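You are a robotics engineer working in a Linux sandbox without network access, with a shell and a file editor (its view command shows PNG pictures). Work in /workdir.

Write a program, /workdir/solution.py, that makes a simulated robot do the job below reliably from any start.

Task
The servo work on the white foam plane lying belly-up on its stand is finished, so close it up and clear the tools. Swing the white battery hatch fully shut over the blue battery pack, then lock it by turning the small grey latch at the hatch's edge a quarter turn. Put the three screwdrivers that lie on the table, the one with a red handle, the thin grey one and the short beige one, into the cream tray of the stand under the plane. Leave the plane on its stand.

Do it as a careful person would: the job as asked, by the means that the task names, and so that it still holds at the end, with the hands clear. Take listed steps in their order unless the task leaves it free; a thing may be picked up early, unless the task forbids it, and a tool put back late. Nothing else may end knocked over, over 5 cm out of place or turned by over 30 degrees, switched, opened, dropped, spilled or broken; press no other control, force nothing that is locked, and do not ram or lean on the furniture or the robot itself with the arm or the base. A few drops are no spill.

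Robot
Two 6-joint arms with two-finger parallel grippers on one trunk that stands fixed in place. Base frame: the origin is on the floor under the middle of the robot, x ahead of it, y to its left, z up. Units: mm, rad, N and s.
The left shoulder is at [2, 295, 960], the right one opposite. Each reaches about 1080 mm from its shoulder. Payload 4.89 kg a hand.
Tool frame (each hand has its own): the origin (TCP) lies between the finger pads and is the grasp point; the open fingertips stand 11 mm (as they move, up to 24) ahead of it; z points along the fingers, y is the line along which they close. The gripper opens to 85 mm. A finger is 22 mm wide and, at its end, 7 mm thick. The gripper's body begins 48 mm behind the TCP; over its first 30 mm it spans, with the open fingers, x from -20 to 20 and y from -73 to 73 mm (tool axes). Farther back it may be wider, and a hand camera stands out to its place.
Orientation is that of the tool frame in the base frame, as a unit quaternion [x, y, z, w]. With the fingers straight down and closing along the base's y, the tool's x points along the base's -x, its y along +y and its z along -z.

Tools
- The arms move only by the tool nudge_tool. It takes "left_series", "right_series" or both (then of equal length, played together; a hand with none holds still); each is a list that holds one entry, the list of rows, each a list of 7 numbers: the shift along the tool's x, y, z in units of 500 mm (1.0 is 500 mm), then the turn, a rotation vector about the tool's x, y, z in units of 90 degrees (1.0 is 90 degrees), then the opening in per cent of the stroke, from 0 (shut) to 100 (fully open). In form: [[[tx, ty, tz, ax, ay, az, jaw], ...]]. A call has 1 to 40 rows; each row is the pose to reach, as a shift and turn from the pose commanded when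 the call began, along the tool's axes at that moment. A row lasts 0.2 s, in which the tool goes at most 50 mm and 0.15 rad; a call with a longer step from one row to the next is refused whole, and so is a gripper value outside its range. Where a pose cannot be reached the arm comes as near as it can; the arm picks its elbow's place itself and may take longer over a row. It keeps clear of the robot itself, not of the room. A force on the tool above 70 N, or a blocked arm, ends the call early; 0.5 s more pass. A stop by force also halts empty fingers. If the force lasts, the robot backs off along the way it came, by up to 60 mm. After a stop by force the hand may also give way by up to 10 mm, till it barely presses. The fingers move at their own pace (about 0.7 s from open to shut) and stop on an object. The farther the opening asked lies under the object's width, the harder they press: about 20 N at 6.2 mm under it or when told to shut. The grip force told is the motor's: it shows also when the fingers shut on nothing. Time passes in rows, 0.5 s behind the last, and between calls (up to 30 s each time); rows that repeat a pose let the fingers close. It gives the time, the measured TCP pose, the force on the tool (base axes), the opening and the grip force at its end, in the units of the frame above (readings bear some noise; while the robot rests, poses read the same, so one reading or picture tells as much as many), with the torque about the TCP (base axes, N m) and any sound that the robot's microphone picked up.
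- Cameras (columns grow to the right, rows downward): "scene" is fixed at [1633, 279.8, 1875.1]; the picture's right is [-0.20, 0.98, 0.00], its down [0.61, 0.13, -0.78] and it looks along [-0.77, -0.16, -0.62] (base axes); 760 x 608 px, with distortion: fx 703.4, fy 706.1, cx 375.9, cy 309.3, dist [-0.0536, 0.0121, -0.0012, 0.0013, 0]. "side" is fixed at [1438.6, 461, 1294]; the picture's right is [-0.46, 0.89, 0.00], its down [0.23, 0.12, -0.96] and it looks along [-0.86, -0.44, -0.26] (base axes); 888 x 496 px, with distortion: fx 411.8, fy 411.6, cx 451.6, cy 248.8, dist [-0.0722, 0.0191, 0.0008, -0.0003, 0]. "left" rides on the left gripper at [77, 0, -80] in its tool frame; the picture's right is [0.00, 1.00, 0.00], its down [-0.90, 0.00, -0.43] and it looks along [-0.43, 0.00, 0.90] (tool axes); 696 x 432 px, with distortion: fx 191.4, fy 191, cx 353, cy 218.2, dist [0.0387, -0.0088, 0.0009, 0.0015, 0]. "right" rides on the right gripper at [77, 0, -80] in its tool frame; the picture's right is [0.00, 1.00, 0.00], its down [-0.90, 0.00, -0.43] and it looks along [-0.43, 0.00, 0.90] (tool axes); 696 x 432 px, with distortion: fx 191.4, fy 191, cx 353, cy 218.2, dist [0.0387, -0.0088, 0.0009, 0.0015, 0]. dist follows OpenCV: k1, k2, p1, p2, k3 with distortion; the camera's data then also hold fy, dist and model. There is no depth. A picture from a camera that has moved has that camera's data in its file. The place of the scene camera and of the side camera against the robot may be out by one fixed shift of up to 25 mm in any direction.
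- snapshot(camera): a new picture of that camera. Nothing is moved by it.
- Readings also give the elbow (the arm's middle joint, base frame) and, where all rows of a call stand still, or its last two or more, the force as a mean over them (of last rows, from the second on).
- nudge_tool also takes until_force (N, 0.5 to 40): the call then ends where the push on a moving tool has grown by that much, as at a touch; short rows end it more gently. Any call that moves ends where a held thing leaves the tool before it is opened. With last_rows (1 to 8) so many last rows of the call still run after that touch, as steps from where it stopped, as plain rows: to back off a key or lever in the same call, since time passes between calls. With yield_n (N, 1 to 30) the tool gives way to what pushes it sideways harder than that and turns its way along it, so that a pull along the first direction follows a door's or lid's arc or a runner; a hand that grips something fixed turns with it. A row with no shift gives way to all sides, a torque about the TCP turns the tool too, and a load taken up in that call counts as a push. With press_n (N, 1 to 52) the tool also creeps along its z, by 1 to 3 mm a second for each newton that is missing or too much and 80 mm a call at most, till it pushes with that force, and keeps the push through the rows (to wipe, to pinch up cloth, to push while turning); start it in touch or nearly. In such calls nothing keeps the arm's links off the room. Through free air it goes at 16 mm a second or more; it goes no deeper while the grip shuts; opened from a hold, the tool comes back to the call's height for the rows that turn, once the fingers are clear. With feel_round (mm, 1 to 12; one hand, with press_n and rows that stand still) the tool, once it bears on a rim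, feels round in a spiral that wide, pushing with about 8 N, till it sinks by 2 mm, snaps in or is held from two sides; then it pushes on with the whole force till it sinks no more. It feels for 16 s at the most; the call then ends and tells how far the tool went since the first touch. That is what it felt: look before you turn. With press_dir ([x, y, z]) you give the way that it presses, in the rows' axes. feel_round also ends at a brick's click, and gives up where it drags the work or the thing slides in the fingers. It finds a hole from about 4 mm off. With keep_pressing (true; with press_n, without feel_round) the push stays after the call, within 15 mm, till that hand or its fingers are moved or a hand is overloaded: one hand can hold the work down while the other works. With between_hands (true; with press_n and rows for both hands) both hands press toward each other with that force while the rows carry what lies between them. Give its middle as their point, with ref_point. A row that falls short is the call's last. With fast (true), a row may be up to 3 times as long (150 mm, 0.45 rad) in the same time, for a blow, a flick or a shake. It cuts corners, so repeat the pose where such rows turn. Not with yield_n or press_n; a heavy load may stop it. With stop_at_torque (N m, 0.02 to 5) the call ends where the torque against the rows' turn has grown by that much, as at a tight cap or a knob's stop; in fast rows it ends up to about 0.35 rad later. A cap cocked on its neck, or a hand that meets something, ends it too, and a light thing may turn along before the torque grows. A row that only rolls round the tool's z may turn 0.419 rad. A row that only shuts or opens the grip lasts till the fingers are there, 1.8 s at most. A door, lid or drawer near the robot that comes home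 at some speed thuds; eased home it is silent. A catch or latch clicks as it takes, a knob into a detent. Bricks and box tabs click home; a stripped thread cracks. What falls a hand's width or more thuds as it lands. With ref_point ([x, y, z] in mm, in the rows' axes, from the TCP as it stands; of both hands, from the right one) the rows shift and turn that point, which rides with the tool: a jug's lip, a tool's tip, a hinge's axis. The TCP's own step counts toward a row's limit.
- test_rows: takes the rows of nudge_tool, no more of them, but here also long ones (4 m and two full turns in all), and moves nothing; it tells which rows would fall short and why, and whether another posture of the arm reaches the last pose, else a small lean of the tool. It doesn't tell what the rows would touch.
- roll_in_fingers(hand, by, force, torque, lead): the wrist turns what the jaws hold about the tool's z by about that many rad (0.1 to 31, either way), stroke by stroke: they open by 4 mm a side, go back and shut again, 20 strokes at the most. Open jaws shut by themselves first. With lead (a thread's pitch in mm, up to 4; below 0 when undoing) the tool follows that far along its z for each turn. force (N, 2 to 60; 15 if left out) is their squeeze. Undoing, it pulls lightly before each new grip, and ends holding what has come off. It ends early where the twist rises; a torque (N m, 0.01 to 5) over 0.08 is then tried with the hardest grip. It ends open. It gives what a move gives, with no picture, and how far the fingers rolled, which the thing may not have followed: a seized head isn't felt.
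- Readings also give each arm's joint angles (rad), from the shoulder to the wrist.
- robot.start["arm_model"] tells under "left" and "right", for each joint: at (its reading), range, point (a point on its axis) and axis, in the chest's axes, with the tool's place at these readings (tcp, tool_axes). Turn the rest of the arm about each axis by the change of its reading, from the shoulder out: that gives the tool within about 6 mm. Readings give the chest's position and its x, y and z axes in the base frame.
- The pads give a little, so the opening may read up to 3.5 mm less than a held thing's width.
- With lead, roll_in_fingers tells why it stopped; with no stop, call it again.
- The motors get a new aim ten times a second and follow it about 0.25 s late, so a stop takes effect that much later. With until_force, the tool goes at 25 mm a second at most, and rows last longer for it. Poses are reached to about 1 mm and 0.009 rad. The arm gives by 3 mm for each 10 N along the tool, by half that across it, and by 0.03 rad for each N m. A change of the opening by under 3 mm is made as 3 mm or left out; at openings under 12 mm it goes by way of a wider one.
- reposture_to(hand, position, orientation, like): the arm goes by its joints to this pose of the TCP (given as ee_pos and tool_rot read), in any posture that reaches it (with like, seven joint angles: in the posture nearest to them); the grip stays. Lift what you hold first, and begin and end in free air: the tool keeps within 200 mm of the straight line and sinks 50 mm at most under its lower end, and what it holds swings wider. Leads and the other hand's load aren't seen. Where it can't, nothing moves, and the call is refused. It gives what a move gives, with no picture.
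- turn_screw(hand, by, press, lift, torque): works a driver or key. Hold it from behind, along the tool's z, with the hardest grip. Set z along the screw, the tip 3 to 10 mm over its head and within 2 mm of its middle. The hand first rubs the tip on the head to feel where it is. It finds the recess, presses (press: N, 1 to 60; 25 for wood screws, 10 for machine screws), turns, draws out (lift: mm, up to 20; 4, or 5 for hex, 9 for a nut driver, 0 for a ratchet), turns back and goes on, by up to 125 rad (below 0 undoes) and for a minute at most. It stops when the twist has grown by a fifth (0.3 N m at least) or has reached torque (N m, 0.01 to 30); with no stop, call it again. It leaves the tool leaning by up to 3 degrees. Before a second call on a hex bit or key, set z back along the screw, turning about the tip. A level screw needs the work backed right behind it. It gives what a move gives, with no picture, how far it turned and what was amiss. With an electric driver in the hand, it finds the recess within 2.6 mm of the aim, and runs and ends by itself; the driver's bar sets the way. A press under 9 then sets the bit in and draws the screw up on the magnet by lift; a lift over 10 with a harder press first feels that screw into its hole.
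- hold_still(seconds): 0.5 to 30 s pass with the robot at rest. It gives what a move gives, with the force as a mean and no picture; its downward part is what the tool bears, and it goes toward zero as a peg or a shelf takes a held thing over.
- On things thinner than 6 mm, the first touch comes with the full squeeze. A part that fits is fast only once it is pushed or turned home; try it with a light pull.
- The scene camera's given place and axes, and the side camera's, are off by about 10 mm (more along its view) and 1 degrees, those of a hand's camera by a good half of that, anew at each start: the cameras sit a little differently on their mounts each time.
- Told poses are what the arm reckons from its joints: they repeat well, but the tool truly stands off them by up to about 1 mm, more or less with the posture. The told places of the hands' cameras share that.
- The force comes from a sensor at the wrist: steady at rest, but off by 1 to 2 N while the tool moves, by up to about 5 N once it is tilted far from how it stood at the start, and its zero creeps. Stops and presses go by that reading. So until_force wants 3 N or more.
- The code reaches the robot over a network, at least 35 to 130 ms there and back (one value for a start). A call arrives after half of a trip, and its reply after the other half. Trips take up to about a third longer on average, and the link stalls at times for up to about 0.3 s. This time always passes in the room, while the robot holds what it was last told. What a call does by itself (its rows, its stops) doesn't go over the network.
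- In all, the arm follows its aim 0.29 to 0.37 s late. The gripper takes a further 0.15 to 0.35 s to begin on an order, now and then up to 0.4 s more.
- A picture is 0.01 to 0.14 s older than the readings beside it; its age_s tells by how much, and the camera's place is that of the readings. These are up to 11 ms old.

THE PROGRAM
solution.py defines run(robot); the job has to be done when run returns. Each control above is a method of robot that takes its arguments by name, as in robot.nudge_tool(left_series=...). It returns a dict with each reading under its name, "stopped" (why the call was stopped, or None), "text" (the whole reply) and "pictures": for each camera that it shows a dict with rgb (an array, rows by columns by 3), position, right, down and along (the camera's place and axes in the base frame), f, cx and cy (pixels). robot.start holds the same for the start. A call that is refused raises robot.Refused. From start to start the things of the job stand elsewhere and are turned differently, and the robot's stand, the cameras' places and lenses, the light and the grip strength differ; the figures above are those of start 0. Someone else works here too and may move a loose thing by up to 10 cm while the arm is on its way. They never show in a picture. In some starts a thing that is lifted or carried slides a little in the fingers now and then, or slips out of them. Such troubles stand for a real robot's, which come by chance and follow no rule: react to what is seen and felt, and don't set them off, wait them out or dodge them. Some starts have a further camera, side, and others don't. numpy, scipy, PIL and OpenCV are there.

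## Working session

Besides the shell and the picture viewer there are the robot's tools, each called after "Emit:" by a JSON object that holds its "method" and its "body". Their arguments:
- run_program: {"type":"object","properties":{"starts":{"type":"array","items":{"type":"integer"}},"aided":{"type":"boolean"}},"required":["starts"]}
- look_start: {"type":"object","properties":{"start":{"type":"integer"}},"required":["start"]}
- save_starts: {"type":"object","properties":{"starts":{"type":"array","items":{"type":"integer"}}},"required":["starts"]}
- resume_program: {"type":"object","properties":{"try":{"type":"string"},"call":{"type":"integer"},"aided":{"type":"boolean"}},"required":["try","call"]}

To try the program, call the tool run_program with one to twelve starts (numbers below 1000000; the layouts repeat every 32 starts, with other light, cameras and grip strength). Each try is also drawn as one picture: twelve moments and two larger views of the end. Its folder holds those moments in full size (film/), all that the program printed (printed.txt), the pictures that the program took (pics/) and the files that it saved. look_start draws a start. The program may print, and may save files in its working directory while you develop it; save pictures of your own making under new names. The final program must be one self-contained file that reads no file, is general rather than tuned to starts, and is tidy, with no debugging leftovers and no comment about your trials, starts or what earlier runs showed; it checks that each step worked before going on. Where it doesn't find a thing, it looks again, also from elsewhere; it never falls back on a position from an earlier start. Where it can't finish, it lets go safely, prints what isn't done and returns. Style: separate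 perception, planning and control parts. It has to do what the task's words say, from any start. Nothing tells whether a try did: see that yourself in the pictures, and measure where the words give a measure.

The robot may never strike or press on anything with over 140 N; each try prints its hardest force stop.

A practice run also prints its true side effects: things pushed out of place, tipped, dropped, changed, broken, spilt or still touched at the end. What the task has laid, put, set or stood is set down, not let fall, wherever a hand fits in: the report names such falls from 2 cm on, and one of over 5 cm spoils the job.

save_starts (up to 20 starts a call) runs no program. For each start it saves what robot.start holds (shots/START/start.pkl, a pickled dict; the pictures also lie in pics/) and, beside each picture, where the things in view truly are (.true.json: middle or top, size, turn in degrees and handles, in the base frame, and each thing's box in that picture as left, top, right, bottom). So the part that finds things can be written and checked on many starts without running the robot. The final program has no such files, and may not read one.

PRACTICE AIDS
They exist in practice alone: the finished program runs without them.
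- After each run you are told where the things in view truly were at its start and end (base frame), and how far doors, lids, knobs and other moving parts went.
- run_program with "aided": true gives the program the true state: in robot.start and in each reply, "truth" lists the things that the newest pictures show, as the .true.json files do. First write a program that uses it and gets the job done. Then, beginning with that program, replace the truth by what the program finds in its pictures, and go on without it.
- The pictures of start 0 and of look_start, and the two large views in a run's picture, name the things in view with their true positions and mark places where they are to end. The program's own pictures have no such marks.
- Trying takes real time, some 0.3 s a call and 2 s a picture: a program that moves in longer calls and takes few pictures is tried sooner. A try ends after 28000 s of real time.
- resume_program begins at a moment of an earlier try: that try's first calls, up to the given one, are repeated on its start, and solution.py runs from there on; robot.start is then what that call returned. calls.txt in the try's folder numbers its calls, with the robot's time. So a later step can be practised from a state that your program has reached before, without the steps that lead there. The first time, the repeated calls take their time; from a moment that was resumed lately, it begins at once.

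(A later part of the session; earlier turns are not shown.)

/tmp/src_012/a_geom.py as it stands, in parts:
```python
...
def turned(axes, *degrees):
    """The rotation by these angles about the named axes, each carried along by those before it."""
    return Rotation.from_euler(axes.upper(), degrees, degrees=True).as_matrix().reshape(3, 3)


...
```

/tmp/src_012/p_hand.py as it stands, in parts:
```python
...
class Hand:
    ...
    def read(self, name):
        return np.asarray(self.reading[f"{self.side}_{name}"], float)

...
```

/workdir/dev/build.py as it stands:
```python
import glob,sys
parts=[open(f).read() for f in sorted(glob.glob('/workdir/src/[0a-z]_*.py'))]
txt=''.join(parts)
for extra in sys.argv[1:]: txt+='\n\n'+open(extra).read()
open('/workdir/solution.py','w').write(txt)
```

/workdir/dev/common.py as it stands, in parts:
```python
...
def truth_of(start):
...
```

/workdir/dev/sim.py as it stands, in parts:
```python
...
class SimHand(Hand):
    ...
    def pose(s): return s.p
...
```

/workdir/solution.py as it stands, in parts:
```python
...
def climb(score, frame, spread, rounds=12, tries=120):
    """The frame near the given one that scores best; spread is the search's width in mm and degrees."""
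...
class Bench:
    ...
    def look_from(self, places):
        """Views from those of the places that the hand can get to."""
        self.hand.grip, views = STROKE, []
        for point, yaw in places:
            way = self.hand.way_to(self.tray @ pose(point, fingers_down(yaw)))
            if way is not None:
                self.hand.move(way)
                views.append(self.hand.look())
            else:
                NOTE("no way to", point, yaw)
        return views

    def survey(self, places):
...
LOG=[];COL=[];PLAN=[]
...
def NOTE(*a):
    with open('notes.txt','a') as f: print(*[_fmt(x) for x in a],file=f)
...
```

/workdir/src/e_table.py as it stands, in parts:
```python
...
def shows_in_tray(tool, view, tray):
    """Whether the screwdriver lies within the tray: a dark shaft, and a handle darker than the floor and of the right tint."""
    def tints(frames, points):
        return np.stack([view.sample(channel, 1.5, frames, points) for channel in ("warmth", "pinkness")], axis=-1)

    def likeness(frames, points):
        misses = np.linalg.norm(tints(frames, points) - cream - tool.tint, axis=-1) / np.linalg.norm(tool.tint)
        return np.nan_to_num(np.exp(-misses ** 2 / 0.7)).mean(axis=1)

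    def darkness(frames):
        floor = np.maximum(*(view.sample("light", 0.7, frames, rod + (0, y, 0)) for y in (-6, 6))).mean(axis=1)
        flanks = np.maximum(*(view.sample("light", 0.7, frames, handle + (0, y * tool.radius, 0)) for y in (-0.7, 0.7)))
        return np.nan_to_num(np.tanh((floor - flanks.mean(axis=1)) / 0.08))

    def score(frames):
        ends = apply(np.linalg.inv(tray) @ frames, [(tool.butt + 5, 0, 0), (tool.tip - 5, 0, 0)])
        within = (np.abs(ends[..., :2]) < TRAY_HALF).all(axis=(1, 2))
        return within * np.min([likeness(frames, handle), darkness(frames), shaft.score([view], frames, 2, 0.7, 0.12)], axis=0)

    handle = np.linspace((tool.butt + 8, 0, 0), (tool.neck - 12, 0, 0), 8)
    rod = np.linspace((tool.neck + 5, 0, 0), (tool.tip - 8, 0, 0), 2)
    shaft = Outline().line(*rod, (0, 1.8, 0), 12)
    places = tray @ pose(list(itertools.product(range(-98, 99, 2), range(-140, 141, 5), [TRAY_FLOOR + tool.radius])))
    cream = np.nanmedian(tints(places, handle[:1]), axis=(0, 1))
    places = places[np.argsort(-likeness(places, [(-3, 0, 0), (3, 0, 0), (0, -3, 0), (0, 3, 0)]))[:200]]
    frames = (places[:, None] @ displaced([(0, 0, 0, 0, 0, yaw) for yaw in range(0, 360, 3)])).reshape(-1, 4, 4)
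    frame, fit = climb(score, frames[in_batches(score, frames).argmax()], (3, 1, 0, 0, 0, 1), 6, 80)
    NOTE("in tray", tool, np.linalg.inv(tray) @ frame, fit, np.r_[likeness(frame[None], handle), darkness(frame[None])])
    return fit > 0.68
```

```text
truly, parts that move: battery hatch turns from 0 (shut) to 165 (open) degrees: 80 at the start, -0 to 80 on the way, -0 at the end; hatch latch turns from 0 (shut) to 90 (open) degrees: 90 at the start, 0.4 to 90 on the way, 0.4 at the end; right main wheel turns from 0 (shut) to 360 (open) degrees: -0.2 at the start, -0.2 to -0 on the way, -0 at the end; elevator link adjuster turns from 0 (shut) to 1080 (open) degrees: 360 at the start, 360 to 360 on the way, 360 at the end; elevator turns from 0 (shut) to 30 (open) degrees: 3 at the start, 3 to 3.4 on the way, 3.4 at the end; rudder link adjuster turns from 0 (shut) to 1080 (open) degrees: -360 at the start, -360 to -360 on the way, -360 at the end; left main wheel turns from 0 (shut) to 360 (open) degrees: -0.2 at the start, -0.2 to -0.1 on the way, -0.1 at the end; nose wheel turns from 0 (shut) to 360 (open) degrees: -0.2 at the start, -0.2 to -0.1 on the way, -0.1 at the end
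The hatch is shut and locked, and the three screwdrivers lie in the tray.

start 57: the program ran to its end; ended at 284 s after 135 calls; force stops 0; side effects: none; picture: runs/016_start57/film.png
truly, at the start (base frame, mm): battery hatch middle [721.0, -140.0, 1166.0], turned to 80.0 degrees (shut 0.0, open 165.0); hatch latch middle [650.0, -86.0, 1131.0], turned to 90.0 degrees (shut 0.0, open 90.0); flat screwdriver middle [764.0, 324.0, 770.0], turned -78.0 degrees; parts tray middle [741.0, -72.0, 797.0], turned 168.0 degrees; fine screwdriver middle [716.0, 232.0, 768.0], turned 135.0 degrees; pocket screwdriver middle [640.0, 166.0, 766.0], turned 135.0 degrees; elevator link adjuster middle [246.0, -55.0, 1092.0], turned to 360.0 degrees (shut 0.0, open 1080.0); left main wheel middle [603.0, -210.0, 1194.0], turned to -0.2 degrees (shut 0.0, open 360.0); elevator middle [209.0, -11.0, 1068.0], turned to 3.0 degrees (shut 0.0, open 30.0); rudder link adjuster middle [255.0, 10.0, 1033.0], turned to -360.0 degrees (shut 0.0, open 1080.0); right main wheel middle [646.0, 38.0, 1200.0], turned to -0.2 degrees (shut 0.0, open 360.0); foam trainer plane middle [589.0, -76.0, 1037.0], turned 170.0 degrees; battery strap middle [692.0, -115.0, 1086.0], its own corners [[696.0, -130.0, 1064.0], [680.0, -127.0, 1065.0], [688.0, -88.0, 1090.0], [704.0, -91.0, 1089.0]], 79% lying open; rudder middle [181.0, -3.0, 976.0], turned to -3.0 degrees (shut 0.0, open 35.0); battery pack middle [694.0, -108.0, 1074.0], turned 170.0 degrees; hook-and-loop tab middle [698.0, -79.0, 1087.0], turned 170.0 degrees
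truly, at the end (base frame, mm): battery hatch middle [727.0, -101.0, 1121.0], turned to -0.0 degrees (shut 0.0, open 165.0); hatch latch middle [653.0, -90.0, 1131.0], turned to 0.7 degrees (shut 0.0, open 90.0); flat screwdriver middle [680.0, 0.0, 798.0], turned -101.0 degrees; parts tray middle [739.0, -70.0, 797.0], turned 169.0 degrees; fine screwdriver middle [728.0, -7.0, 797.0], turned -101.0 degrees; pocket screwdriver middle [712.0, 18.0, 795.0], turned -103.0 degrees; left main wheel middle [603.0, -211.0, 1193.0], turned to -0.1 degrees (shut 0.0, open 360.0); right main wheel middle [646.0, 37.0, 1200.0], turned to -0.1 degrees (shut 0.0, open 360.0); elevator trim slider middle [942.0, 111.0, 815.0], slid to 0.0 (shut -9.0, open 9.0); foam trainer plane middle [589.0, -76.0, 1037.0], turned 170.0 degrees; elevator stick middle [960.0, 80.0, 831.0], turned to -0.0 degrees (shut 0.0, open 25.0); servo tester knob middle [890.0, 390.0, 785.0], turned to -120.0 degrees (shut -120.0, open 120.0); servo horn middle [849.0, 424.0, 788.0], turned to -45.0 degrees (shut 0.0, open 60.0); transmitter power switch middle [984.0, 124.0, 814.0], slid to 11.0 (shut 0.0, open 11.0); servo tester middle [884.0, 396.0, 773.0], turned 135.0 degrees; aileron gimbal middle [960.0, 80.0, 802.0], turned to 0.0 degrees (shut 0.0, open 25.0)
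truly, parts that move: battery hatch turns from 0 (shut) to 165 (open) degrees: 80 at the start, -0 to 80 on the way, -0 at the end; hatch latch turns from 0 (shut) to 90 (open) degrees: 90 at the start, 0.7 to 90 on the way, 0.7 at the end; elevator link adjuster turns from 0 (shut) to 1080 (open) degrees: 360 at the start, 360 to 360 on the way, 360 at the end; left main wheel turns from 0 (shut) to 360 (open) degrees: -0.2 at the start, -0.2 to -0.1 on the way, -0.1 at the end; elevator turns from 0 (shut) to 30 (open) degrees: 3 at the start, 3 to 3.4 on the way, 3.4 at the end; rudder link adjuster turns from 0 (shut) to 1080 (open) degrees: -360 at the start, -360 to -360 on the way, -360 at the end; right main wheel turns from 0 (shut) to 360 (open) degrees: -0.2 at the start, -0.2 to -0.1 on the way, -0.1 at the end; rudder turns from 0 (shut) to 35 (open) degrees: -3 at the start, -3 to -3 on the way, -3 at the end
The hatch is shut and locked, and the three screwdrivers lie in the tray.

start 59: the program ran to its end; ended at 253 s after 118 calls; force stops 0; side effects: none; picture: runs/016_start59/film.png
truly, at the start (base frame, mm): battery hatch middle [721.0, -140.0, 1166.0], turned to 80.0 degrees (shut 0.0, open 165.0); hatch latch middle [650.0, -86.0, 1131.0], turned to 90.0 degrees (shut 0.0, open 90.0); flat screwdriver middle [768.0, 349.0, 770.0], turned 79.0 degrees; parts tray middle [741.0, -72.0, 797.0], turned 168.0 degrees; fine screwdriver middle [716.0, 232.0, 768.0], turned 135.0 degrees; pocket screwdriver middle [640.0, 166.0, 766.0], turned 135.0 degrees; elevator link adjuster middle [246.0, -55.0, 1092.0], turned to 360.0 degrees (shut 0.0, open 1080.0); left main wheel middle [603.0, -210.0, 1194.0], turned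 to -0.2 degrees (shut 0.0, open 360.0); elevator middle [209.0, -11.0, 1068.0], turned to 3.0 degrees (shut 0.0, open 30.0); right main wheel middle [646.0, 38.0, 1200.0], turned to -0.2 degrees (shut 0.0, open 360.0); rudder link adjuster middle [255.0, 10.0, 1033.0], turned to -360.0 degrees (shut 0.0, open 1080.0); foam trainer plane middle [589.0, -76.0, 1037.0], turned 170.0 degrees; battery strap middle [692.0, -115.0, 1086.0], its own corners [[696.0, -130.0, 1064.0], [680.0, -127.0, 1065.0], [688.0, -88.0, 1090.0], [704.0, -91.0, 1089.0]], 79% lying open; battery pack middle [694.0, -108.0, 1074.0], turned 170.0 degrees; rudder middle [181.0, -3.0, 976.0], turned to -3.0 degrees (shut 0.0, open 35.0)
truly, at the end (base frame, mm): battery hatch middle [726.0, -100.0, 1121.0], turned to -0.0 degrees (shut 0.0, open 165.0); hatch latch middle [652.0, -90.0, 1131.0], turned to 0.5 degrees (shut 0.0, open 90.0); flat screwdriver middle [677.0, -1.0, 798.0], turned -101.0 degrees; parts tray middle [739.0, -71.0, 797.0], turned 169.0 degrees; fine screwdriver middle [727.0, -8.0, 797.0], turned -102.0 degrees; pocket screwdriver middle [712.0, 16.0, 795.0], turned -100.0 degrees; left main wheel middle [602.0, -210.0, 1193.0], turned to -0.1 degrees (shut 0.0, open 360.0); right main wheel middle [646.0, 38.0, 1200.0], turned to -0.1 degrees (shut 0.0, open 360.0); elevator trim slider middle [942.0, 111.0, 815.0], slid to 0.0 (shut -9.0, open 9.0); foam trainer plane middle [589.0, -76.0, 1037.0], turned 170.0 degrees; elevator stick middle [960.0, 80.0, 831.0], turned to -0.0 degrees (shut 0.0, open 25.0); servo tester knob middle [890.0, 390.0, 785.0], turned to -120.0 degrees (shut -120.0, open 120.0); servo horn middle [849.0, 424.0, 788.0], turned to -45.0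 degrees (shut 0.0, open 60.0); transmitter power switch middle [984.0, 124.0, 814.0], slid to 11.0 (shut 0.0, open 11.0); servo tester middle [884.0, 396.0, 773.0], turned 135.0 degrees; aileron gimbal middle [960.0, 80.0, 802.0], turned to 0.0 degrees (shut 0.0, open 25.0)
truly, parts that move: battery hatch turns from 0 (shut) to 165 (open) degrees: 80 at the start, -0 to 80 on the way, -0 at the end; hatch latch turns from 0 (shut) to 90 (open) degrees: 90 at the start, 0.5 to 90 on the way, 0.5 at the end; elevator link adjuster turns from 0 (shut) to 1080 (open) degrees: 360 at the start, 360 to 360 on the way, 360 at the end; left main wheel turns from 0 (shut) to 360 (open) degrees: -0.2 at the start, -0.2 to -0.1 on the way, -0.1 at the end; elevator turns from 0 (shut) to 30 (open) degrees: 3 at the start, 3 to 3.4 on the way, 3.4 at the end; right main wheel turns from 0 (shut) to 360 (open) degrees: -0.2 at the start, -0.2 to -0.1 on the way, -0.1 at the end; rudder link adjuster turns from 0 (shut) to 1080 (open) degrees: -360 at the start, -360 to -360 on the way, -360 at the end; rudder turns from 0 (shut) to 35 (open) degrees: -3 at the start, -3 to -3 on the way, -3 at the end
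The hatch is shut and locked, and the three screwdrivers lie in the tray.

start 61: the program ran to its end; ended at 246 s after 118 calls; force stops 0; side effects: none; picture: runs/016_start61/film.png
truly, at the start (base frame, mm): battery hatch middle [721.0, -140.0, 1166.0], turned to 80.0 degrees (shut 0.0, open 165.0); hatch latch middle [650.0, -86.0, 1131.0], turned to 90.0 degrees (shut 0.0, open 90.0); flat screwdriver middle [750.0, 319.0, 770.0], turned -59.0 degrees; parts tray middle [741.0, -72.0, 797.0], turned 168.0 degrees; fine screwdriver middle [716.0, 232.0, 768.0], turned 135.0 degrees; pocket screwdriver middle [640.0, 166.0, 766.0], turned 135.0 degrees; elevator link adjuster middle [246.0, -55.0, 1092.0], turned to 360.0 degrees (shut 0.0, open 1080.0); left main wheel middle [603.0, -210.0, 1194.0], turned to -0.2 degrees (shut 0.0, open 360.0); elevator middle [209.0, -11.0, 1068.0], turned to 3.0 degrees (shut 0.0, open 30.0); rudder link adjuster middle [255.0, 10.0, 1033.0], turned to -360.0 degrees (shut 0.0, open 1080.0); right main wheel middle [646.0, 38.0, 1200.0], turned to -0.2 degrees (shut 0.0, open 360.0); foam trainer plane middle [589.0, -76.0, 1037.0], turned 170.0 degrees; rudder middle [181.0, -3.0, 976.0], turned to -3.0 degrees (shut 0.0, open 35.0); battery strap middle [692.0, -115.0, 1086.0], its own corners [[696.0, -130.0, 1064.0], [680.0, -127.0, 1065.0], [688.0, -88.0, 1090.0], [704.0, -91.0, 1089.0]], 79% lying open; battery pack middle [694.0, -108.0, 1074.0], turned 170.0 degrees
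truly, at the end (base frame, mm): battery hatch middle [726.0, -100.0, 1121.0], turned to -0.0 degrees (shut 0.0, open 165.0); hatch latch middle [652.0, -89.0, 1131.0], turned to 1.6 degrees (shut 0.0, open 90.0); flat screwdriver middle [675.0, -1.0, 798.0], turned -102.0 degrees; parts tray middle [738.0, -70.0, 797.0], turned 169.0 degrees; fine screwdriver middle [722.0, -6.0, 797.0], turned -102.0 degrees; pocket screwdriver middle [708.0, 24.0, 795.0], turned -100.0 degrees; left main wheel middle [602.0, -209.0, 1194.0], turned to -0.1 degrees (shut 0.0, open 360.0); right main wheel middle [646.0, 39.0, 1199.0], turned to -0.0 degrees (shut 0.0, open 360.0); elevator trim slider middle [942.0, 111.0, 815.0], slid to 0.0 (shut -9.0, open 9.0); foam trainer plane middle [588.0, -76.0, 1037.0], turned 170.0 degrees; elevator stick middle [960.0, 80.0, 831.0], turned to -0.0 degrees (shut 0.0, open 25.0); servo tester knob middle [890.0, 390.0, 785.0], turned to -120.0 degrees (shut -120.0, open 120.0); servo horn middle [849.0, 424.0, 788.0], turned to -45.0 degrees (shut 0.0, open 60.0); transmitter power switch middle [984.0, 124.0, 814.0], slid to 11.0 (shut 0.0, open 11.0); servo tester middle [884.0, 396.0, 773.0], turned 135.0 degrees; aileron gimbal middle [960.0, 80.0, 802.0], turned to 0.0 degrees (shut 0.0, open 25.0)
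truly, parts that move: battery hatch turns from 0 (shut) to 165 (open) degrees: 80 at the start, -0 to 80 on the way, -0 at the end; hatch latch turns from 0 (shut) to 90 (open) degrees: 90 at the start, 0.3 to 90 on the way, 1.6 at the end; elevator link adjuster turns from 0 (shut) to 1080 (open) degrees: 360 at the start, 360 to 360 on the way, 360 at the end; left main wheel turns from 0 (shut) to 360 (open) degrees: -0.2 at the start, -0.2 to -0.1 on the way, -0.1 at the end; elevator turns from 0 (shut) to 30 (open) degrees: 3 at the start, 3 to 3.4 on the way, 3.4 at the end; rudder link adjuster turns from 0 (shut) to 1080 (open) degrees: -360 at the start, -360 to -360 on the way, -360 at the end; right main wheel turns from 0 (shut) to 360 (open) degrees: -0.2 at the start, -0.2 to -0 on the way, -0 at the end; rudder turns from 0 (shut) to 35 (open) degrees: -3 at the start, -3 to -3 on the way, -3 at the end
The hatch is shut and locked, and the three screwdrivers lie in the tray.

start 62: the program ran to its end; ended at 244 s after 117 calls; force stops 0; side effects: none; picture: runs/016_start62/film.png
truly, at the start (base frame, mm): battery hatch middle [686.0, -105.0, 1166.0], turned to 80.0 degrees (shut 0.0, open 165.0); hatch latch middle [615.0, -51.0, 1131.0], turned to 90.0 degrees (shut 0.0, open 90.0); flat screwdriver middle [814.0, 339.0, 770.0], turned -13.0 degrees; parts tray middle [705.0, -36.0, 797.0], turned 168.0 degrees; fine screwdriver middle [681.0, 267.0, 768.0], turned 135.0 degrees; pocket screwdriver middle [605.0, 202.0, 766.0], turned 135.0 degrees; left main wheel middle [567.0, -175.0, 1194.0], turned to -0.2 degrees (shut 0.0, open 360.0); right main wheel middle [611.0, 73.0, 1200.0], turned to -0.2 degrees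 (shut 0.0, open 360.0); elevator link adjuster middle [211.0, -20.0, 1092.0], turned to 360.0 degrees (shut 0.0, open 1080.0); rudder link adjuster middle [219.0, 45.0, 1033.0], turned to -360.0 degrees (shut 0.0, open 1080.0); elevator middle [173.0, 25.0, 1068.0], turned to 3.0 degrees (shut 0.0, open 30.0); foam trainer plane middle [554.0, -41.0, 1037.0], turned 170.0 degrees; battery strap middle [656.0, -80.0, 1086.0], its own corners [[661.0, -94.0, 1064.0], [645.0, -92.0, 1065.0], [653.0, -53.0, 1090.0], [669.0, -56.0, 1089.0]], 79% lying open; hook-and-loop tab middle [663.0, -44.0, 1087.0], turned 170.0 degrees; battery pack middle [659.0, -72.0, 1074.0], turned 170.0 degrees; rudder middle [146.0, 33.0, 976.0], turned to -3.0 degrees (shut 0.0, open 35.0)
truly, at the end (base frame, mm): battery hatch middle [691.0, -65.0, 1121.0], turned to -0.0 degrees (shut 0.0, open 165.0); hatch latch middle [617.0, -55.0, 1131.0], turned to 0.6 degrees (shut 0.0, open 90.0); flat screwdriver middle [646.0, 33.0, 798.0], turned -100.0 degrees; parts tray middle [706.0, -36.0, 797.0], turned 168.0 degrees; fine screwdriver middle [694.0, 27.0, 797.0], turned -101.0 degrees; pocket screwdriver middle [672.0, 51.0, 795.0], turned -104.0 degrees; left main wheel middle [567.0, -176.0, 1193.0], turned to -0.1 degrees (shut 0.0, open 360.0); right main wheel middle [611.0, 72.0, 1200.0], turned to -0.1 degrees (shut 0.0, open 360.0); elevator trim slider middle [907.0, 146.0, 815.0], slid to 0.0 (shut -9.0, open 9.0); foam trainer plane middle [554.0, -41.0, 1037.0], turned 170.0 degrees; elevator stick middle [925.0, 115.0, 831.0], turned to -0.0 degrees (shut 0.0, open 25.0); servo tester knob middle [855.0, 425.0, 785.0], turned to -120.0 degrees (shut -120.0, open 120.0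); servo horn middle [813.0, 459.0, 788.0], turned to -45.0 degrees (shut 0.0, open 60.0); transmitter power switch middle [949.0, 159.0, 814.0], slid to 11.0 (shut 0.0, open 11.0); battery lead middle [733.0, -85.0, 1089.0]; servo tester middle [849.0, 431.0, 773.0], turned 135.0 degrees
truly, parts that move: battery hatch turns from 0 (shut) to 165 (open) degrees: 80 at the start, -0 to 80 on the way, -0 at the end; hatch latch turns from 0 (shut) to 90 (open) degrees: 90 at the start, 0.6 to 90 on the way, 0.6 at the end; left main wheel turns from 0 (shut) to 360 (open) degrees: -0.2 at the start, -0.2 to -0.1 on the way, -0.1 at the end; right main wheel turns from 0 (shut) to 360 (open) degrees: -0.2 at the start, -0.2 to -0.1 on the way, -0.1 at the end; elevator link adjuster turns from 0 (shut) to 1080 (open) degrees: 360 at the start, 360 to 360 on the way, 360 at the end; rudder link adjuster turns from 0 (shut) to 1080 (open) degrees: -360 at the start, -360 to -360 on the way, -360 at the end; elevator turns from 0 (shut) to 30 (open) degrees: 3 at the start, 3 to 3.4 on the way, 3.4 at the end; rudder turns from 0 (shut) to 35 (open) degrees: -3 at the start, -3 to -3 on the way, -3 at the end
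The hatch is shut and locked, and the three screwdrivers lie in the tray.

start 63: the program ran to its end; ended at 247 s after 116 calls; force stops 0; side effects: none; picture: runs/016_start63/film.png
truly, at the start (base frame, mm): battery hatch middle [721.0, -140.0, 1166.0], turned to 80.0 degrees (shut 0.0, open 165.0); hatch latch middle [650.0, -86.0, 1131.0], turned to 90.0 degrees (shut 0.0, open 90.0); flat screwdriver middle [812.0, 293.0, 770.0], turned -82.0 degrees; parts tray middle [741.0, -72.0, 797.0], turned 168.0 degrees; fine screwdriver middle [716.0, 232.0, 768.0], turned 135.0 degrees; pocket screwdriver middle [640.0, 166.0, 766.0], turned 135.0 degrees; elevator link adjuster middle [246.0, -55.0, 1092.0], turned to 360.0 degrees (shut 0.0, open 1080.0); right main wheel middle [646.0, 38.0, 1200.0], turned to -0.2 degrees (shut 0.0, open 360.0); elevator middle [209.0, -11.0, 1068.0], turned to 3.0 degrees (shut 0.0, open 30.0); rudder middle [181.0, -3.0, 976.0], turned to -3.0 degrees (shut 0.0, open 35.0)
truly, at the end (base frame, mm): battery hatch middle [727.0, -100.0, 1121.0], turned to -0.0 degrees (shut 0.0, open 165.0); hatch latch middle [653.0, -90.0, 1131.0], turned to 0.8 degrees (shut 0.0, open 90.0); flat screwdriver middle [680.0, -1.0, 798.0], turned -101.0 degrees; parts tray middle [741.0, -71.0, 797.0], turned 169.0 degrees; fine screwdriver middle [729.0, -8.0, 797.0], turned -100.0 degrees; pocket screwdriver middle [710.0, 15.0, 795.0], turned -99.0 degrees; left main wheel middle [603.0, -211.0, 1193.0], turned to -0.1 degrees (shut 0.0, open 360.0); right main wheel middle [646.0, 38.0, 1200.0], turned to -0.1 degrees (shut 0.0, open 360.0); elevator trim slider middle [942.0, 111.0, 815.0], slid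 to 0.0 (shut -9.0, open 9.0); foam trainer plane middle [589.0, -76.0, 1037.0], turned 170.0 degrees; elevator stick middle [960.0, 80.0, 831.0], turned to -0.0 degrees (shut 0.0, open 25.0); servo tester knob middle [890.0, 390.0, 785.0], turned to -120.0 degrees (shut -120.0, open 120.0); servo horn middle [849.0, 424.0, 788.0], turned to -45.0 degrees (shut 0.0, open 60.0); transmitter power switch middle [984.0, 124.0, 814.0], slid to 11.0 (shut 0.0, open 11.0); servo tester middle [884.0, 396.0, 773.0], turned 135.0 degrees; aileron gimbal middle [960.0, 80.0, 802.0], turned to 0.0 degrees (shut 0.0, open 25.0)
truly, parts that move: battery hatch turns from 0 (shut) to 165 (open) degrees: 80 at the start, -0 to 80 on the way, -0 at the end; hatch latch turns from 0 (shut) to 90 (open) degrees: 90 at the start, 0.8 to 90 on the way, 0.8 at the end; elevator link adjuster turns from 0 (shut) to 1080 (open) degrees: 360 at the start, 360 to 360 on the way, 360 at the end; right main wheel turns from 0 (shut) to 360 (open) degrees: -0.2 at the start, -0.2 to -0.1 on the way, -0.1 at the end; elevator turns from 0 (shut) to 30 (open) degrees: 3 at the start, 3 to 3.4 on the way, 3.4 at the end; rudder turns from 0 (shut) to 35 (open) degrees: -3 at the start, -3 to -3 on the way, -3 at the end; left main wheel turns from 0 (shut) to 360 (open) degrees: -0.2 at the start, -0.2 to -0.1 on the way, -0.1 at the end; nose wheel turns from 0 (shut) to 360 (open) degrees: -0.2 at the start, -0.2 to -0.1 on the way, -0.1 at the end
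The hatch is shut and locked, and the three screwdrivers lie in the tray.
```

```bash
cd /workdir; for s in 57 61; do echo == $s; cat runs/016_start$s/notes.txt | cut -c1-200 | grep -v "^leg"; done; echo; grep -h "room" runs/016_*/notes.txt | awk '{print $2,$3,$5}' | sort -k2 -n | head -12
```

```text
== 57
  .. t=31.5 F=[0.4, -0.1, 1.2] open=0.0/26.1 stop= 13 (right): FELT; the c ['heard: thud']
hatch -0.17 -1.00 [649.3 -89.8 1127.1 yaw -9.8]
latch turn [-0.1 -0.4 28.2 yaw -179.5] t=54.6 F=[0.3, 0.2, -1.2] open=4.0/30.3 stop=None 
latch 91.50 1.00 [649.7 -90.1 1126.4 yaw -10.0]
tray [742.4 -70.5 814.3 yaw -11.2] 0.59 [73.9 -1.9 -81.2 yaw 89.7]
plan beige [657.5 148.8 766.3 yaw 134.8] [0 29.00 180 -10 0 0 14.46 14.46]
seen beige [656.9 149.6 766.3 yaw 135.1]
  room left 8.08 part 7 t 108.90 
touch True [-0.5 -0.5 1.8 yaw -0.1] t=108.9 F=[0.0, -0.3, 1.7] open=29.2/0.2 stop= 22 (left): FELT; the co 
grip [0.1 0.4 -1.4 yaw 0.3] t=112.3 F=[0.5, -0.3, 0.2] open=0.0/23.5 stop=None 
tray again [0.1 0.8 0.0 yaw -0.0] 0.59
plan beige [672.2 223.1 767.6 yaw 133.8] [0 29.00 180 0 0 0 18.00 18.00]
seen beige [671.5 223.6 767.6 yaw 133.5]
touch True [-0.2 0.3 3.0 yaw 0.2] t=152.4 F=[-0.1, -0.6, 1.3] open=28.8/0.1 stop= 22 (left): FELT; the co 
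grip [-0.2 -0.0 0.2 yaw -0.3] t=155.8 F=[-0.5, -0.2, 0.1] open=14.1/32.6 stop=None 
laid True [-0.5 0.5 0.9 yaw 0.0] -0.88 t=175.3 F=[-0.3, 0.2, 1.9] open=14.1/33.1 stop= 24 (left): FELT; the co 
in tray beige [-52.6 104.8 -18.5 yaw -86.1] 0.96 [0.96 0.98]
plan grey [746.9 200.6 769.4 yaw 135.0] [0 32.60 180 0 0 0 18.00 17.46]
seen grey [746.1 201.8 769.4 yaw 134.8]
touch True [0.4 -0.5 3.4 yaw 0.2] t=203.8 F=[0.1, -0.2, 0.7] open=32.8/0.1 stop= 22 (left): FELT; the co 
grip [-0.1 -0.1 0.5 yaw -0.3] t=206.9 F=[0.2, -0.5, 0.3] open=18.1/32.9 stop=None 
laid True [0.0 0.0 1.1 yaw 0.1] -1.07 t=225.8 F=[0.0, -0.3, 1.1] open=18.1/32.8 stop= 24 (left): FELT; the co 
in tray grey [-25.4 105.7 -16.7 yaw -89.6] 0.81 [0.93 0.98]
plan red [755.6 362.8 770.7 yaw -78.6] [0 36.00 180 -5 0 0 18.00 17.50]
seen red [756.0 361.9 770.7 yaw -77.8]
touch True [0.1 -0.1 3.2 yaw -0.1] t=249.2 F=[0.2, -0.3, 1.6] open=35.9/0.4 stop= 22 (left): FELT; the co 
grip [0.0 -0.1 -0.1 yaw 0.0] t=252.6 F=[-0.3, -0.7, 0.3] open=22.1/33.1 stop=None 
laid True [-0.2 0.0 -2.9 yaw -0.1] 2.93 t=267.3 F=[-0.7, -0.4, 1.4] open=22.1/32.9 stop= 21 (left): FELT; the co 
in tray red [-74.1 99.4 -15.0 yaw -89.8] 0.83 [0.91 1.  ]
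tray again [-1.7 1.5 0.0 yaw 0.2] 0.60
== 61
  .. t=33.0 F=[-0.2, 0.2, 1.2] open=0.0/17.9 stop= 14 (right): FELT; the c ['heard: thud']
hatch 0.09 1.00 [649.4 -88.2 1125.3 yaw -10.0]
latch turn [0.2 -0.2 28.5 yaw -179.6] t=57.0 F=[-0.3, -0.3, 0.3] open=4.1/25.5 stop=None 
latch 92.00 0.50 [649.0 -87.7 1125.4 yaw -10.0]
tray [736.3 -71.8 813.3 yaw -12.4] 0.63 [75.0 -0.2 -81.3 yaw 90.9]
plan beige [655.7 149.0 765.3 yaw 134.3] [9 29.00 0 15 0 0 18.00 18.00]
seen beige [657.3 147.8 765.3 yaw 135.0]
touch True [1.0 0.4 1.1 yaw -0.5] t=106.7 F=[-0.7, 0.8, 0.6] open=29.2/0.3 stop= 22 (left): FELT; the co 
grip [-0.6 -0.2 -1.5 yaw -0.0] t=110.0 F=[-0.3, 0.4, 0.0] open=13.9/28.0 stop=None 
laid True [0.6 0.4 -2.6 yaw -0.3] 2.70 t=127.3 F=[-0.1, 0.4, 0.1] open=12.4/28.2 stop= 23 (left): FELT; the co 
in tray beige [-46.1 113.1 -18.5 yaw -92.4] 0.89 [0.89 0.91]
plan grey [746.0 199.9 768.9 yaw 134.4] [0 32.60 180 -5 0 0 18.00 18.00]
seen grey [744.7 202.0 768.9 yaw 134.1]
touch True [0.6 -0.1 3.1 yaw -0.3] t=162.3 F=[-0.5, 1.1, 1.0] open=32.5/0.0 stop= 22 (left): FELT; the co 
grip [-0.7 0.4 0.4 yaw 0.3] t=165.8 F=[-0.2, 0.2, 0.0] open=18.0/27.7 stop=None 
laid True [-0.3 0.0 -2.5 yaw 0.2] 2.51 t=184.7 F=[-0.3, 0.8, 0.5] open=18.0/27.8 stop= 22 (left): FELT; the co 
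in tray grey [-26.9 104.6 -16.7 yaw -90.5] 0.86 [0.93 0.98]
plan red [731.1 352.3 770.5 yaw -59.7] [0 36.00 180 -5 0 -4 18.00 18.00]
seen red [730.4 351.2 770.5 yaw -59.3]
touch True [-0.3 -0.0 2.9 yaw -0.2] t=209.1 F=[0.1, 0.2, 0.2] open=36.4/0.1 stop= 22 (left): FELT; the co 
grip [0.4 -0.5 -0.1 yaw 0.3] t=212.7 F=[0.1, 0.2, -0.2] open=21.9/27.9 stop=None 
laid True [-0.3 -0.7 -4.2 yaw -0.2] 4.23 t=228.2 F=[-0.4, 0.4, 0.7] open=21.9/27.5 stop= 21 (left): FELT; the co 
in tray red [-77.1 96.5 -15.0 yaw -90.9] 0.85 [0.93 1.  ]
tray again [-3.1 2.0 0.0 yaw 0.4] 0.63

left 8.06 7
left 8.07 7
left 8.08 7
left 8.83 6
left 11.48 7
left 11.50 0
left 11.85 0
```

View /workdir/runs/016_start61/film.png

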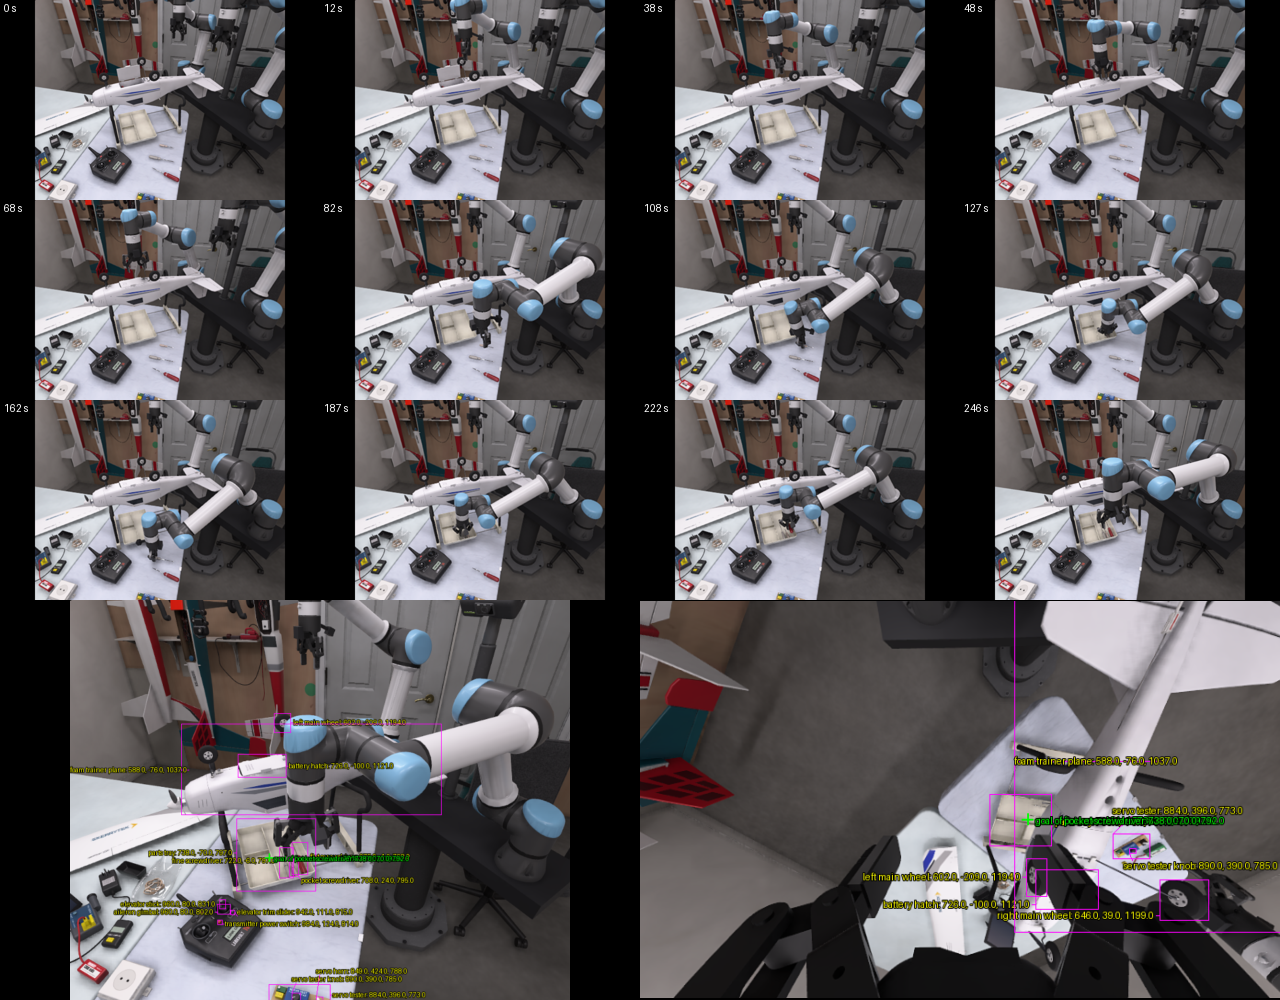

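```bash
cd /workdir; cat dev/sim.py; cat dev/simshift.py | head -40
```

```text
"""Kinematics-only stand-in: runs Bench.stow with true poses in place of perception."""
from common import *
import multiprocessing as mp
def NOTE(*a): pass
import common; common.NOTE=NOTE
class SimHand(Hand):
    def __init__(s,st,side):
        s.side=side; s.arm=ArmModel(st,side); s.q=s.arm.rest.copy(); s.grip=STROKE; s.obstacles=np.zeros((1,4)); s.yard=None; s.p=s.arm.tool.copy(); s.worst=(99,0); s.held=0; s.rows=0; s.floor=None; s.mount=TOLD_MOUNT; s.reading=None
    def pose(s): return s.p
    def joints(s): return s.q
    def opening(s): return max(s.grip,s.held)
    def play(s,poses,**o):
        for p in poses:
            q=s.arm.solve(p,s.q)
            if q is None: return False
            s.q,s.p=q,p; s.rows+=1
            g=s.arm.gaps(q,s.obstacles)
            if g.min()<s.worst[0]: s.worst=(round(g.min(),1),int(g.argmin()))
            if o and s.floor(p): return True
        return False
    def look(s): return None
    def calibrate(s): return []
def trial(job):
    start,tool,shift=job
    st=pickle.load(open(f'/workdir/shots/{start}/start.pkl','rb')); tr=truth_of(start); T=tr['tray']
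    if shift is not None: tr[tool]=pose(T[:3,:3]@np.r_[shift,0])@tr[tool]
    hand=SimHand(st,'left'); state={'in':set()}
    common.find_tray=lambda *a:(T,0.7)
    common.find_screwdriver=lambda t,*a:None if t in state['in'] else tr[t]
    common.shows_in_tray=lambda t,*a:state['in'].add(t) or True
    pt=common.plan_transfer
    def planning(*a):
        t=pt(*a); state['t']=t
        if t: hand.held=t.hold.width
        return t
    common.plan_transfer=planning
    def floor(p):
        t=state['t']
        return p[2,3]<((t.place if hand.grip==0 else t.lying)@t.grasp)[2,3]-(0 if hand.grip==0 else 2)
    hand.floor=floor; out=[]; t0=time.time()
    try:
        b=Bench(hand,tr['plane'])
        for t in LANES:
            if shift is None or t==tool:
                b.stow(t); out.append(' '.join('%g'%round(x) for x in common.PLAN))
    except Trouble as e: out.append('FAIL '+str(e))
    common.plan_transfer=pt
    return out,hand.worst,round(time.time()-t0,1)
if __name__=='__main__':
    with mp.Pool(os.cpu_count()) as pool:
        for s,r in enumerate(pool.map(trial,[(s,None,None) for s in range(32)])): print(s,' | '.join(r[0]),float(r[1][0]),r[1][1],r[2])
from sim import *
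if __name__=='__main__':
    start=int(sys.argv[1]); tool={'b':BEIGE,'g':GREY,'r':RED}[sys.argv[2]]
    g=list(range(-100,101,20))
    jobs=[(start,tool,(x,y)) for y in g[::-1] for x in g if x*x+y*y<=100**2]
    with mp.Pool(2) as pool: R=dict(zip([j[2] for j in jobs],pool.map(trial,jobs,1)))
    tr=truth_of(start); L=np.linalg.inv(tr['tray'])@tr[tool]
    print(start,tool.name,L[:3,3],heading(L),'max time',max(r[2] for r in R.values()))
    print('     '+''.join('%6d'%(L[0,3]+x) for x in g))
    for y in g[::-1]:
        row=''
        for x in g:
            if (x,y) not in R: row+='      '; continue
            o,w,t=R[x,y]
            row+='%6s'%('F'+o[0][5:8] if o[-1].startswith('FAIL') else '%.0f'%w[0])
        print('%5d'%(L[1,3]+y)+row)
    print(set(o[0][-1] for o in R.values() if o[0][-1].startswith('FAIL')))
```

```bash
cd /workdir; python3 - <<'EOF'
s=open('dev/sim.py').read()
s=s.replace("    start,tool,shift=job\n","    start,tool,shift=job[:3]\n")
s=s.replace("tr=truth_of(start); T=tr['tray']","tr=truth_of(start)\n    if len(job)>3:\n        c=pose(tr['tray'][:3,3]); M=pose((*job[3][:2],0))@c@pose(rotation=turned('z',job[3][2]))@np.linalg.inv(c); tr={k:M@v for k,v in tr.items()}\n    T=tr['tray']")
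open('dev/sim.py','w').write(s)
open('dev/simstand.py','w').write('''from sim import *
if __name__=='__main__':
    moves=[(round(50*np.cos(a)),round(50*np.sin(a)),0) for a in np.arange(8)*np.pi/4]+[(0,0,8),(0,0,-8),(100,0,0),(0,-100,0),(0,100,0),(-100,0,0)]
    jobs=[(s,None,None,m) for m in moves for s in (0,17)]
    with mp.Pool(2) as pool:
        for j,r in zip(jobs,pool.imap(trial,jobs)): print(j[0],j[3],' | '.join(r[0]),float(r[1][0]),r[1][1],r[2],flush=True)
''')
EOF
OMP_NUM_THREADS=1 timeout 560 python3 dev/simstand.py
```

```text
0 (50, 0, 0) 0 29 0 10 0 0 13 13 | 0 33 180 -5 0 0 18 18 | 0 36 180 -5 0 0 18 17 13.1 4 3.0
17 (50, 0, 0) 0 29 0 10 0 0 13 13 | 0 33 180 -5 0 0 18 18 | 0 36 180 -5 0 0 18 17 13.0 4 3.3
0 (35, 35, 0) 9 29 0 15 0 0 18 18 | 0 33 180 -5 0 0 18 18 | 0 36 180 -5 0 -4 18 18 19.3 6 3.8
17 (35, 35, 0) 9 29 0 15 0 0 18 18 | 0 33 180 -5 0 0 18 18 | 0 36 180 -5 0 -4 18 18 19.3 6 4.3
0 (0, 50, 0) 9 29 0 15 0 0 18 18 | 0 33 180 0 0 4 16 16 | 0 36 180 -5 0 0 17 17 13.9 5 3.9
17 (0, 50, 0) 9 29 0 15 0 0 18 18 | 0 33 180 0 0 0 16 15 | 0 36 180 -5 0 -4 18 18 13.7 8 3.7
0 (-35, 35, 0) 9 29 0 15 0 0 18 18 | 0 33 180 0 0 4 16 16 | 0 36 180 -5 0 0 18 17 13.9 5 4.1
17 (-35, 35, 0) 9 29 0 15 0 0 18 18 | 0 33 180 0 0 4 15 15 | 0 36 180 -5 0 -4 18 18 14.7 8 4.3
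0 (-50, 0, 0) 0 29 0 10 0 0 16 16 | 0 33 180 -5 0 0 18 18 | 0 36 180 -5 0 0 18 18 13.8 5 2.8
17 (-50, 0, 0) 0 29 0 10 0 0 16 16 | 0 33 180 -5 0 0 18 18 | 0 36 180 -5 0 0 18 18 13.8 5 2.7
0 (-35, -35, 0) 0 29 180 -10 0 0 18 18 | 0 33 180 -5 0 0 18 18 | 0 36 180 -5 0 0 18 18 13.9 5 3.2
17 (-35, -35, 0) 0 29 180 -10 0 0 18 18 | 0 33 180 -5 0 0 18 18 | 0 36 180 -5 0 0 18 18 13.9 5 3.2
0 (0, -50, 0) 0 29 180 -10 0 0 18 18 | 0 33 180 -5 0 0 18 18 | 0 36 180 -5 0 0 18 18 13.9 5 3.1
17 (0, -50, 0) 0 29 180 -10 0 0 18 18 | 0 33 180 -5 0 0 18 18 | 0 36 180 -5 0 0 18 18 13.9 5 2.7
0 (35, -35, 0) 0 29 0 10 0 0 17 17 | 0 33 180 -5 0 0 18 18 | 0 36 180 -5 0 0 18 18 13.9 5 3.0
17 (35, -35, 0) 0 29 0 10 0 0 17 17 | 0 33 180 -5 0 0 18 18 | 0 36 180 -5 0 0 18 18 13.9 5 2.7
0 (0, 0, 8) 0 29 180 0 0 0 18 18 | 0 33 180 -5 0 0 18 18 | 0 36 180 -5 0 0 18 18 13.8 5 2.9
17 (0, 0, 8) 0 29 180 0 0 0 18 18 | 0 33 180 -5 0 0 18 18 | 0 36 180 -5 0 0 18 18 13.8 5 3.1
0 (0, 0, -8) 9 29 0 15 0 0 18 18 | 0 33 180 0 0 0 16 15 | 0 36 0 -5 0 0 10 9 3.9 7 4.9
17 (0, 0, -8) 9 29 0 15 0 0 18 18 | 0 33 180 0 0 0 16 15 | -9 36 0 15 0 0 12 12 7.4 0 4.8
0 (100, 0, 0) 9 29 0 15 0 0 18 18 | 0 33 180 -5 0 4 18 18 | 0 36 180 -5 0 0 18 17 13.9 5 3.9
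17 (100, 0, 0) 9 29 0 15 0 0 18 18 | 0 33 180 -5 0 4 18 18 | 0 36 180 -5 0 -4 18 18 18.6 0 3.7
0 (0, -100, 0) 0 29 180 0 0 0 18 18 | 0 33 180 -5 0 0 18 18 | 0 36 180 -5 0 0 18 18 13.9 5 2.6
17 (0, -100, 0) 0 29 180 0 0 0 18 18 | 0 33 180 -5 0 0 18 18 | 0 36 180 -5 0 0 18 18 13.9 5 2.7
0 (0, 100, 0) -9 29 0 10 0 0 14 14 | 0 33 180 5 0 0 2 2 | 84 16 0 -20 0 0 7 7 1.3 0 9.8
17 (0, 100, 0) -9 29 0 10 0 0 14 14 | 87 16 0 0 0 4 14 14 | FAIL the arm has no room to take it 6.5 0 10.2
0 (-100, 0, 0) 0 29 180 -10 0 0 17 17 | 0 33 180 -5 0 0 18 18 | 0 36 180 -5 0 0 18 18 13.8 5 2.7
17 (-100, 0, 0) 0 29 180 -10 0 0 17 17 | 0 33 180 -5 0 0 18 18 | 0 36 180 -5 0 0 18 18 13.8 5 3.0
```

```bash
cd /workdir; rm -rf src_hooks; cp -r src src_hooks; python3 - <<'EOF'
import re,glob
for p in glob.glob('src/*.py'):
    s=open(p).read()
    s=s.replace('''            else:
                NOTE("no way to", point, yaw)
''','')
    s=''.join(l for l in s.splitlines(True) if not re.match(r'\s*(NOTE\(|LOG\.append|PLAN\[:\])',l))
    open(p,'w').write(s)
def sub(p,old,new):
    s=open(p).read(); assert s.count(old)==1,(p,old); open(p,'w').write(s.replace(old,new))
sub('src/e_table.py','    frame, fit = climb(score, frames[in_batches','    _, fit = climb(score, frames[in_batches')
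open('src/0_doc.py','w').write('''"""Shut and lock the foam plane's battery hatch, then put the three screwdrivers into the tray of its stand.

The right hand swings the hatch shut and turns the latch; the left hand then clears the table.

Perception  fits the outlines of the plane, the tray and the screwdrivers to pictures from the hand cameras.
Planning    chooses grasps, places and ways that keep the arms clear of the plane, the stand and the tray.
Control     makes the moves, feels for each contact, checks each step by touch or sight, and repeats it if need be.

Lengths are in mm and angles in degrees, unless noted. Frames and poses are 4 x 4 matrices.
"""
''')
EOF
python3 dev/build.py; grep -n "NOTE\|LOG\|PLAN\b" solution.py; python3 -m pyflakes solution.py 2>&1 | head; awk 'length>120{print FILENAME": "FNR": "length}' src/*.py; wc solution.py
```

```text
python3.13: No module named pyflakes
src/c_calib.py: 93: 126
src/c_calib.py: 94: 122
src/d_plane.py: 3: 121
src/d_plane.py: 48: 124
src/d_plane.py: 66: 127
src/d_plane.py: 78: 122
src/e_table.py: 32: 121
src/e_table.py: 48: 124
src/e_table.py: 66: 123
src/e_table.py: 79: 121
src/e_table.py: 108: 129
src/e_table.py: 109: 126
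src/e_table.py: 118: 124
src/e_table.py: 143: 127
src/e_table.py: 159: 127
src/k_kin.py: 56: 121
src/k_kin.py: 106: 130
src/k_kin.py: 123: 124
src/l_plan.py: 11: 126
src/l_plan.py: 29: 123
src/l_plan.py: 56: 123
src/l_plan.py: 115: 124
src/p_hand.py: 36: 124
src/r_tools.py: 78: 125
 1236  7911 62604 solution.py
```

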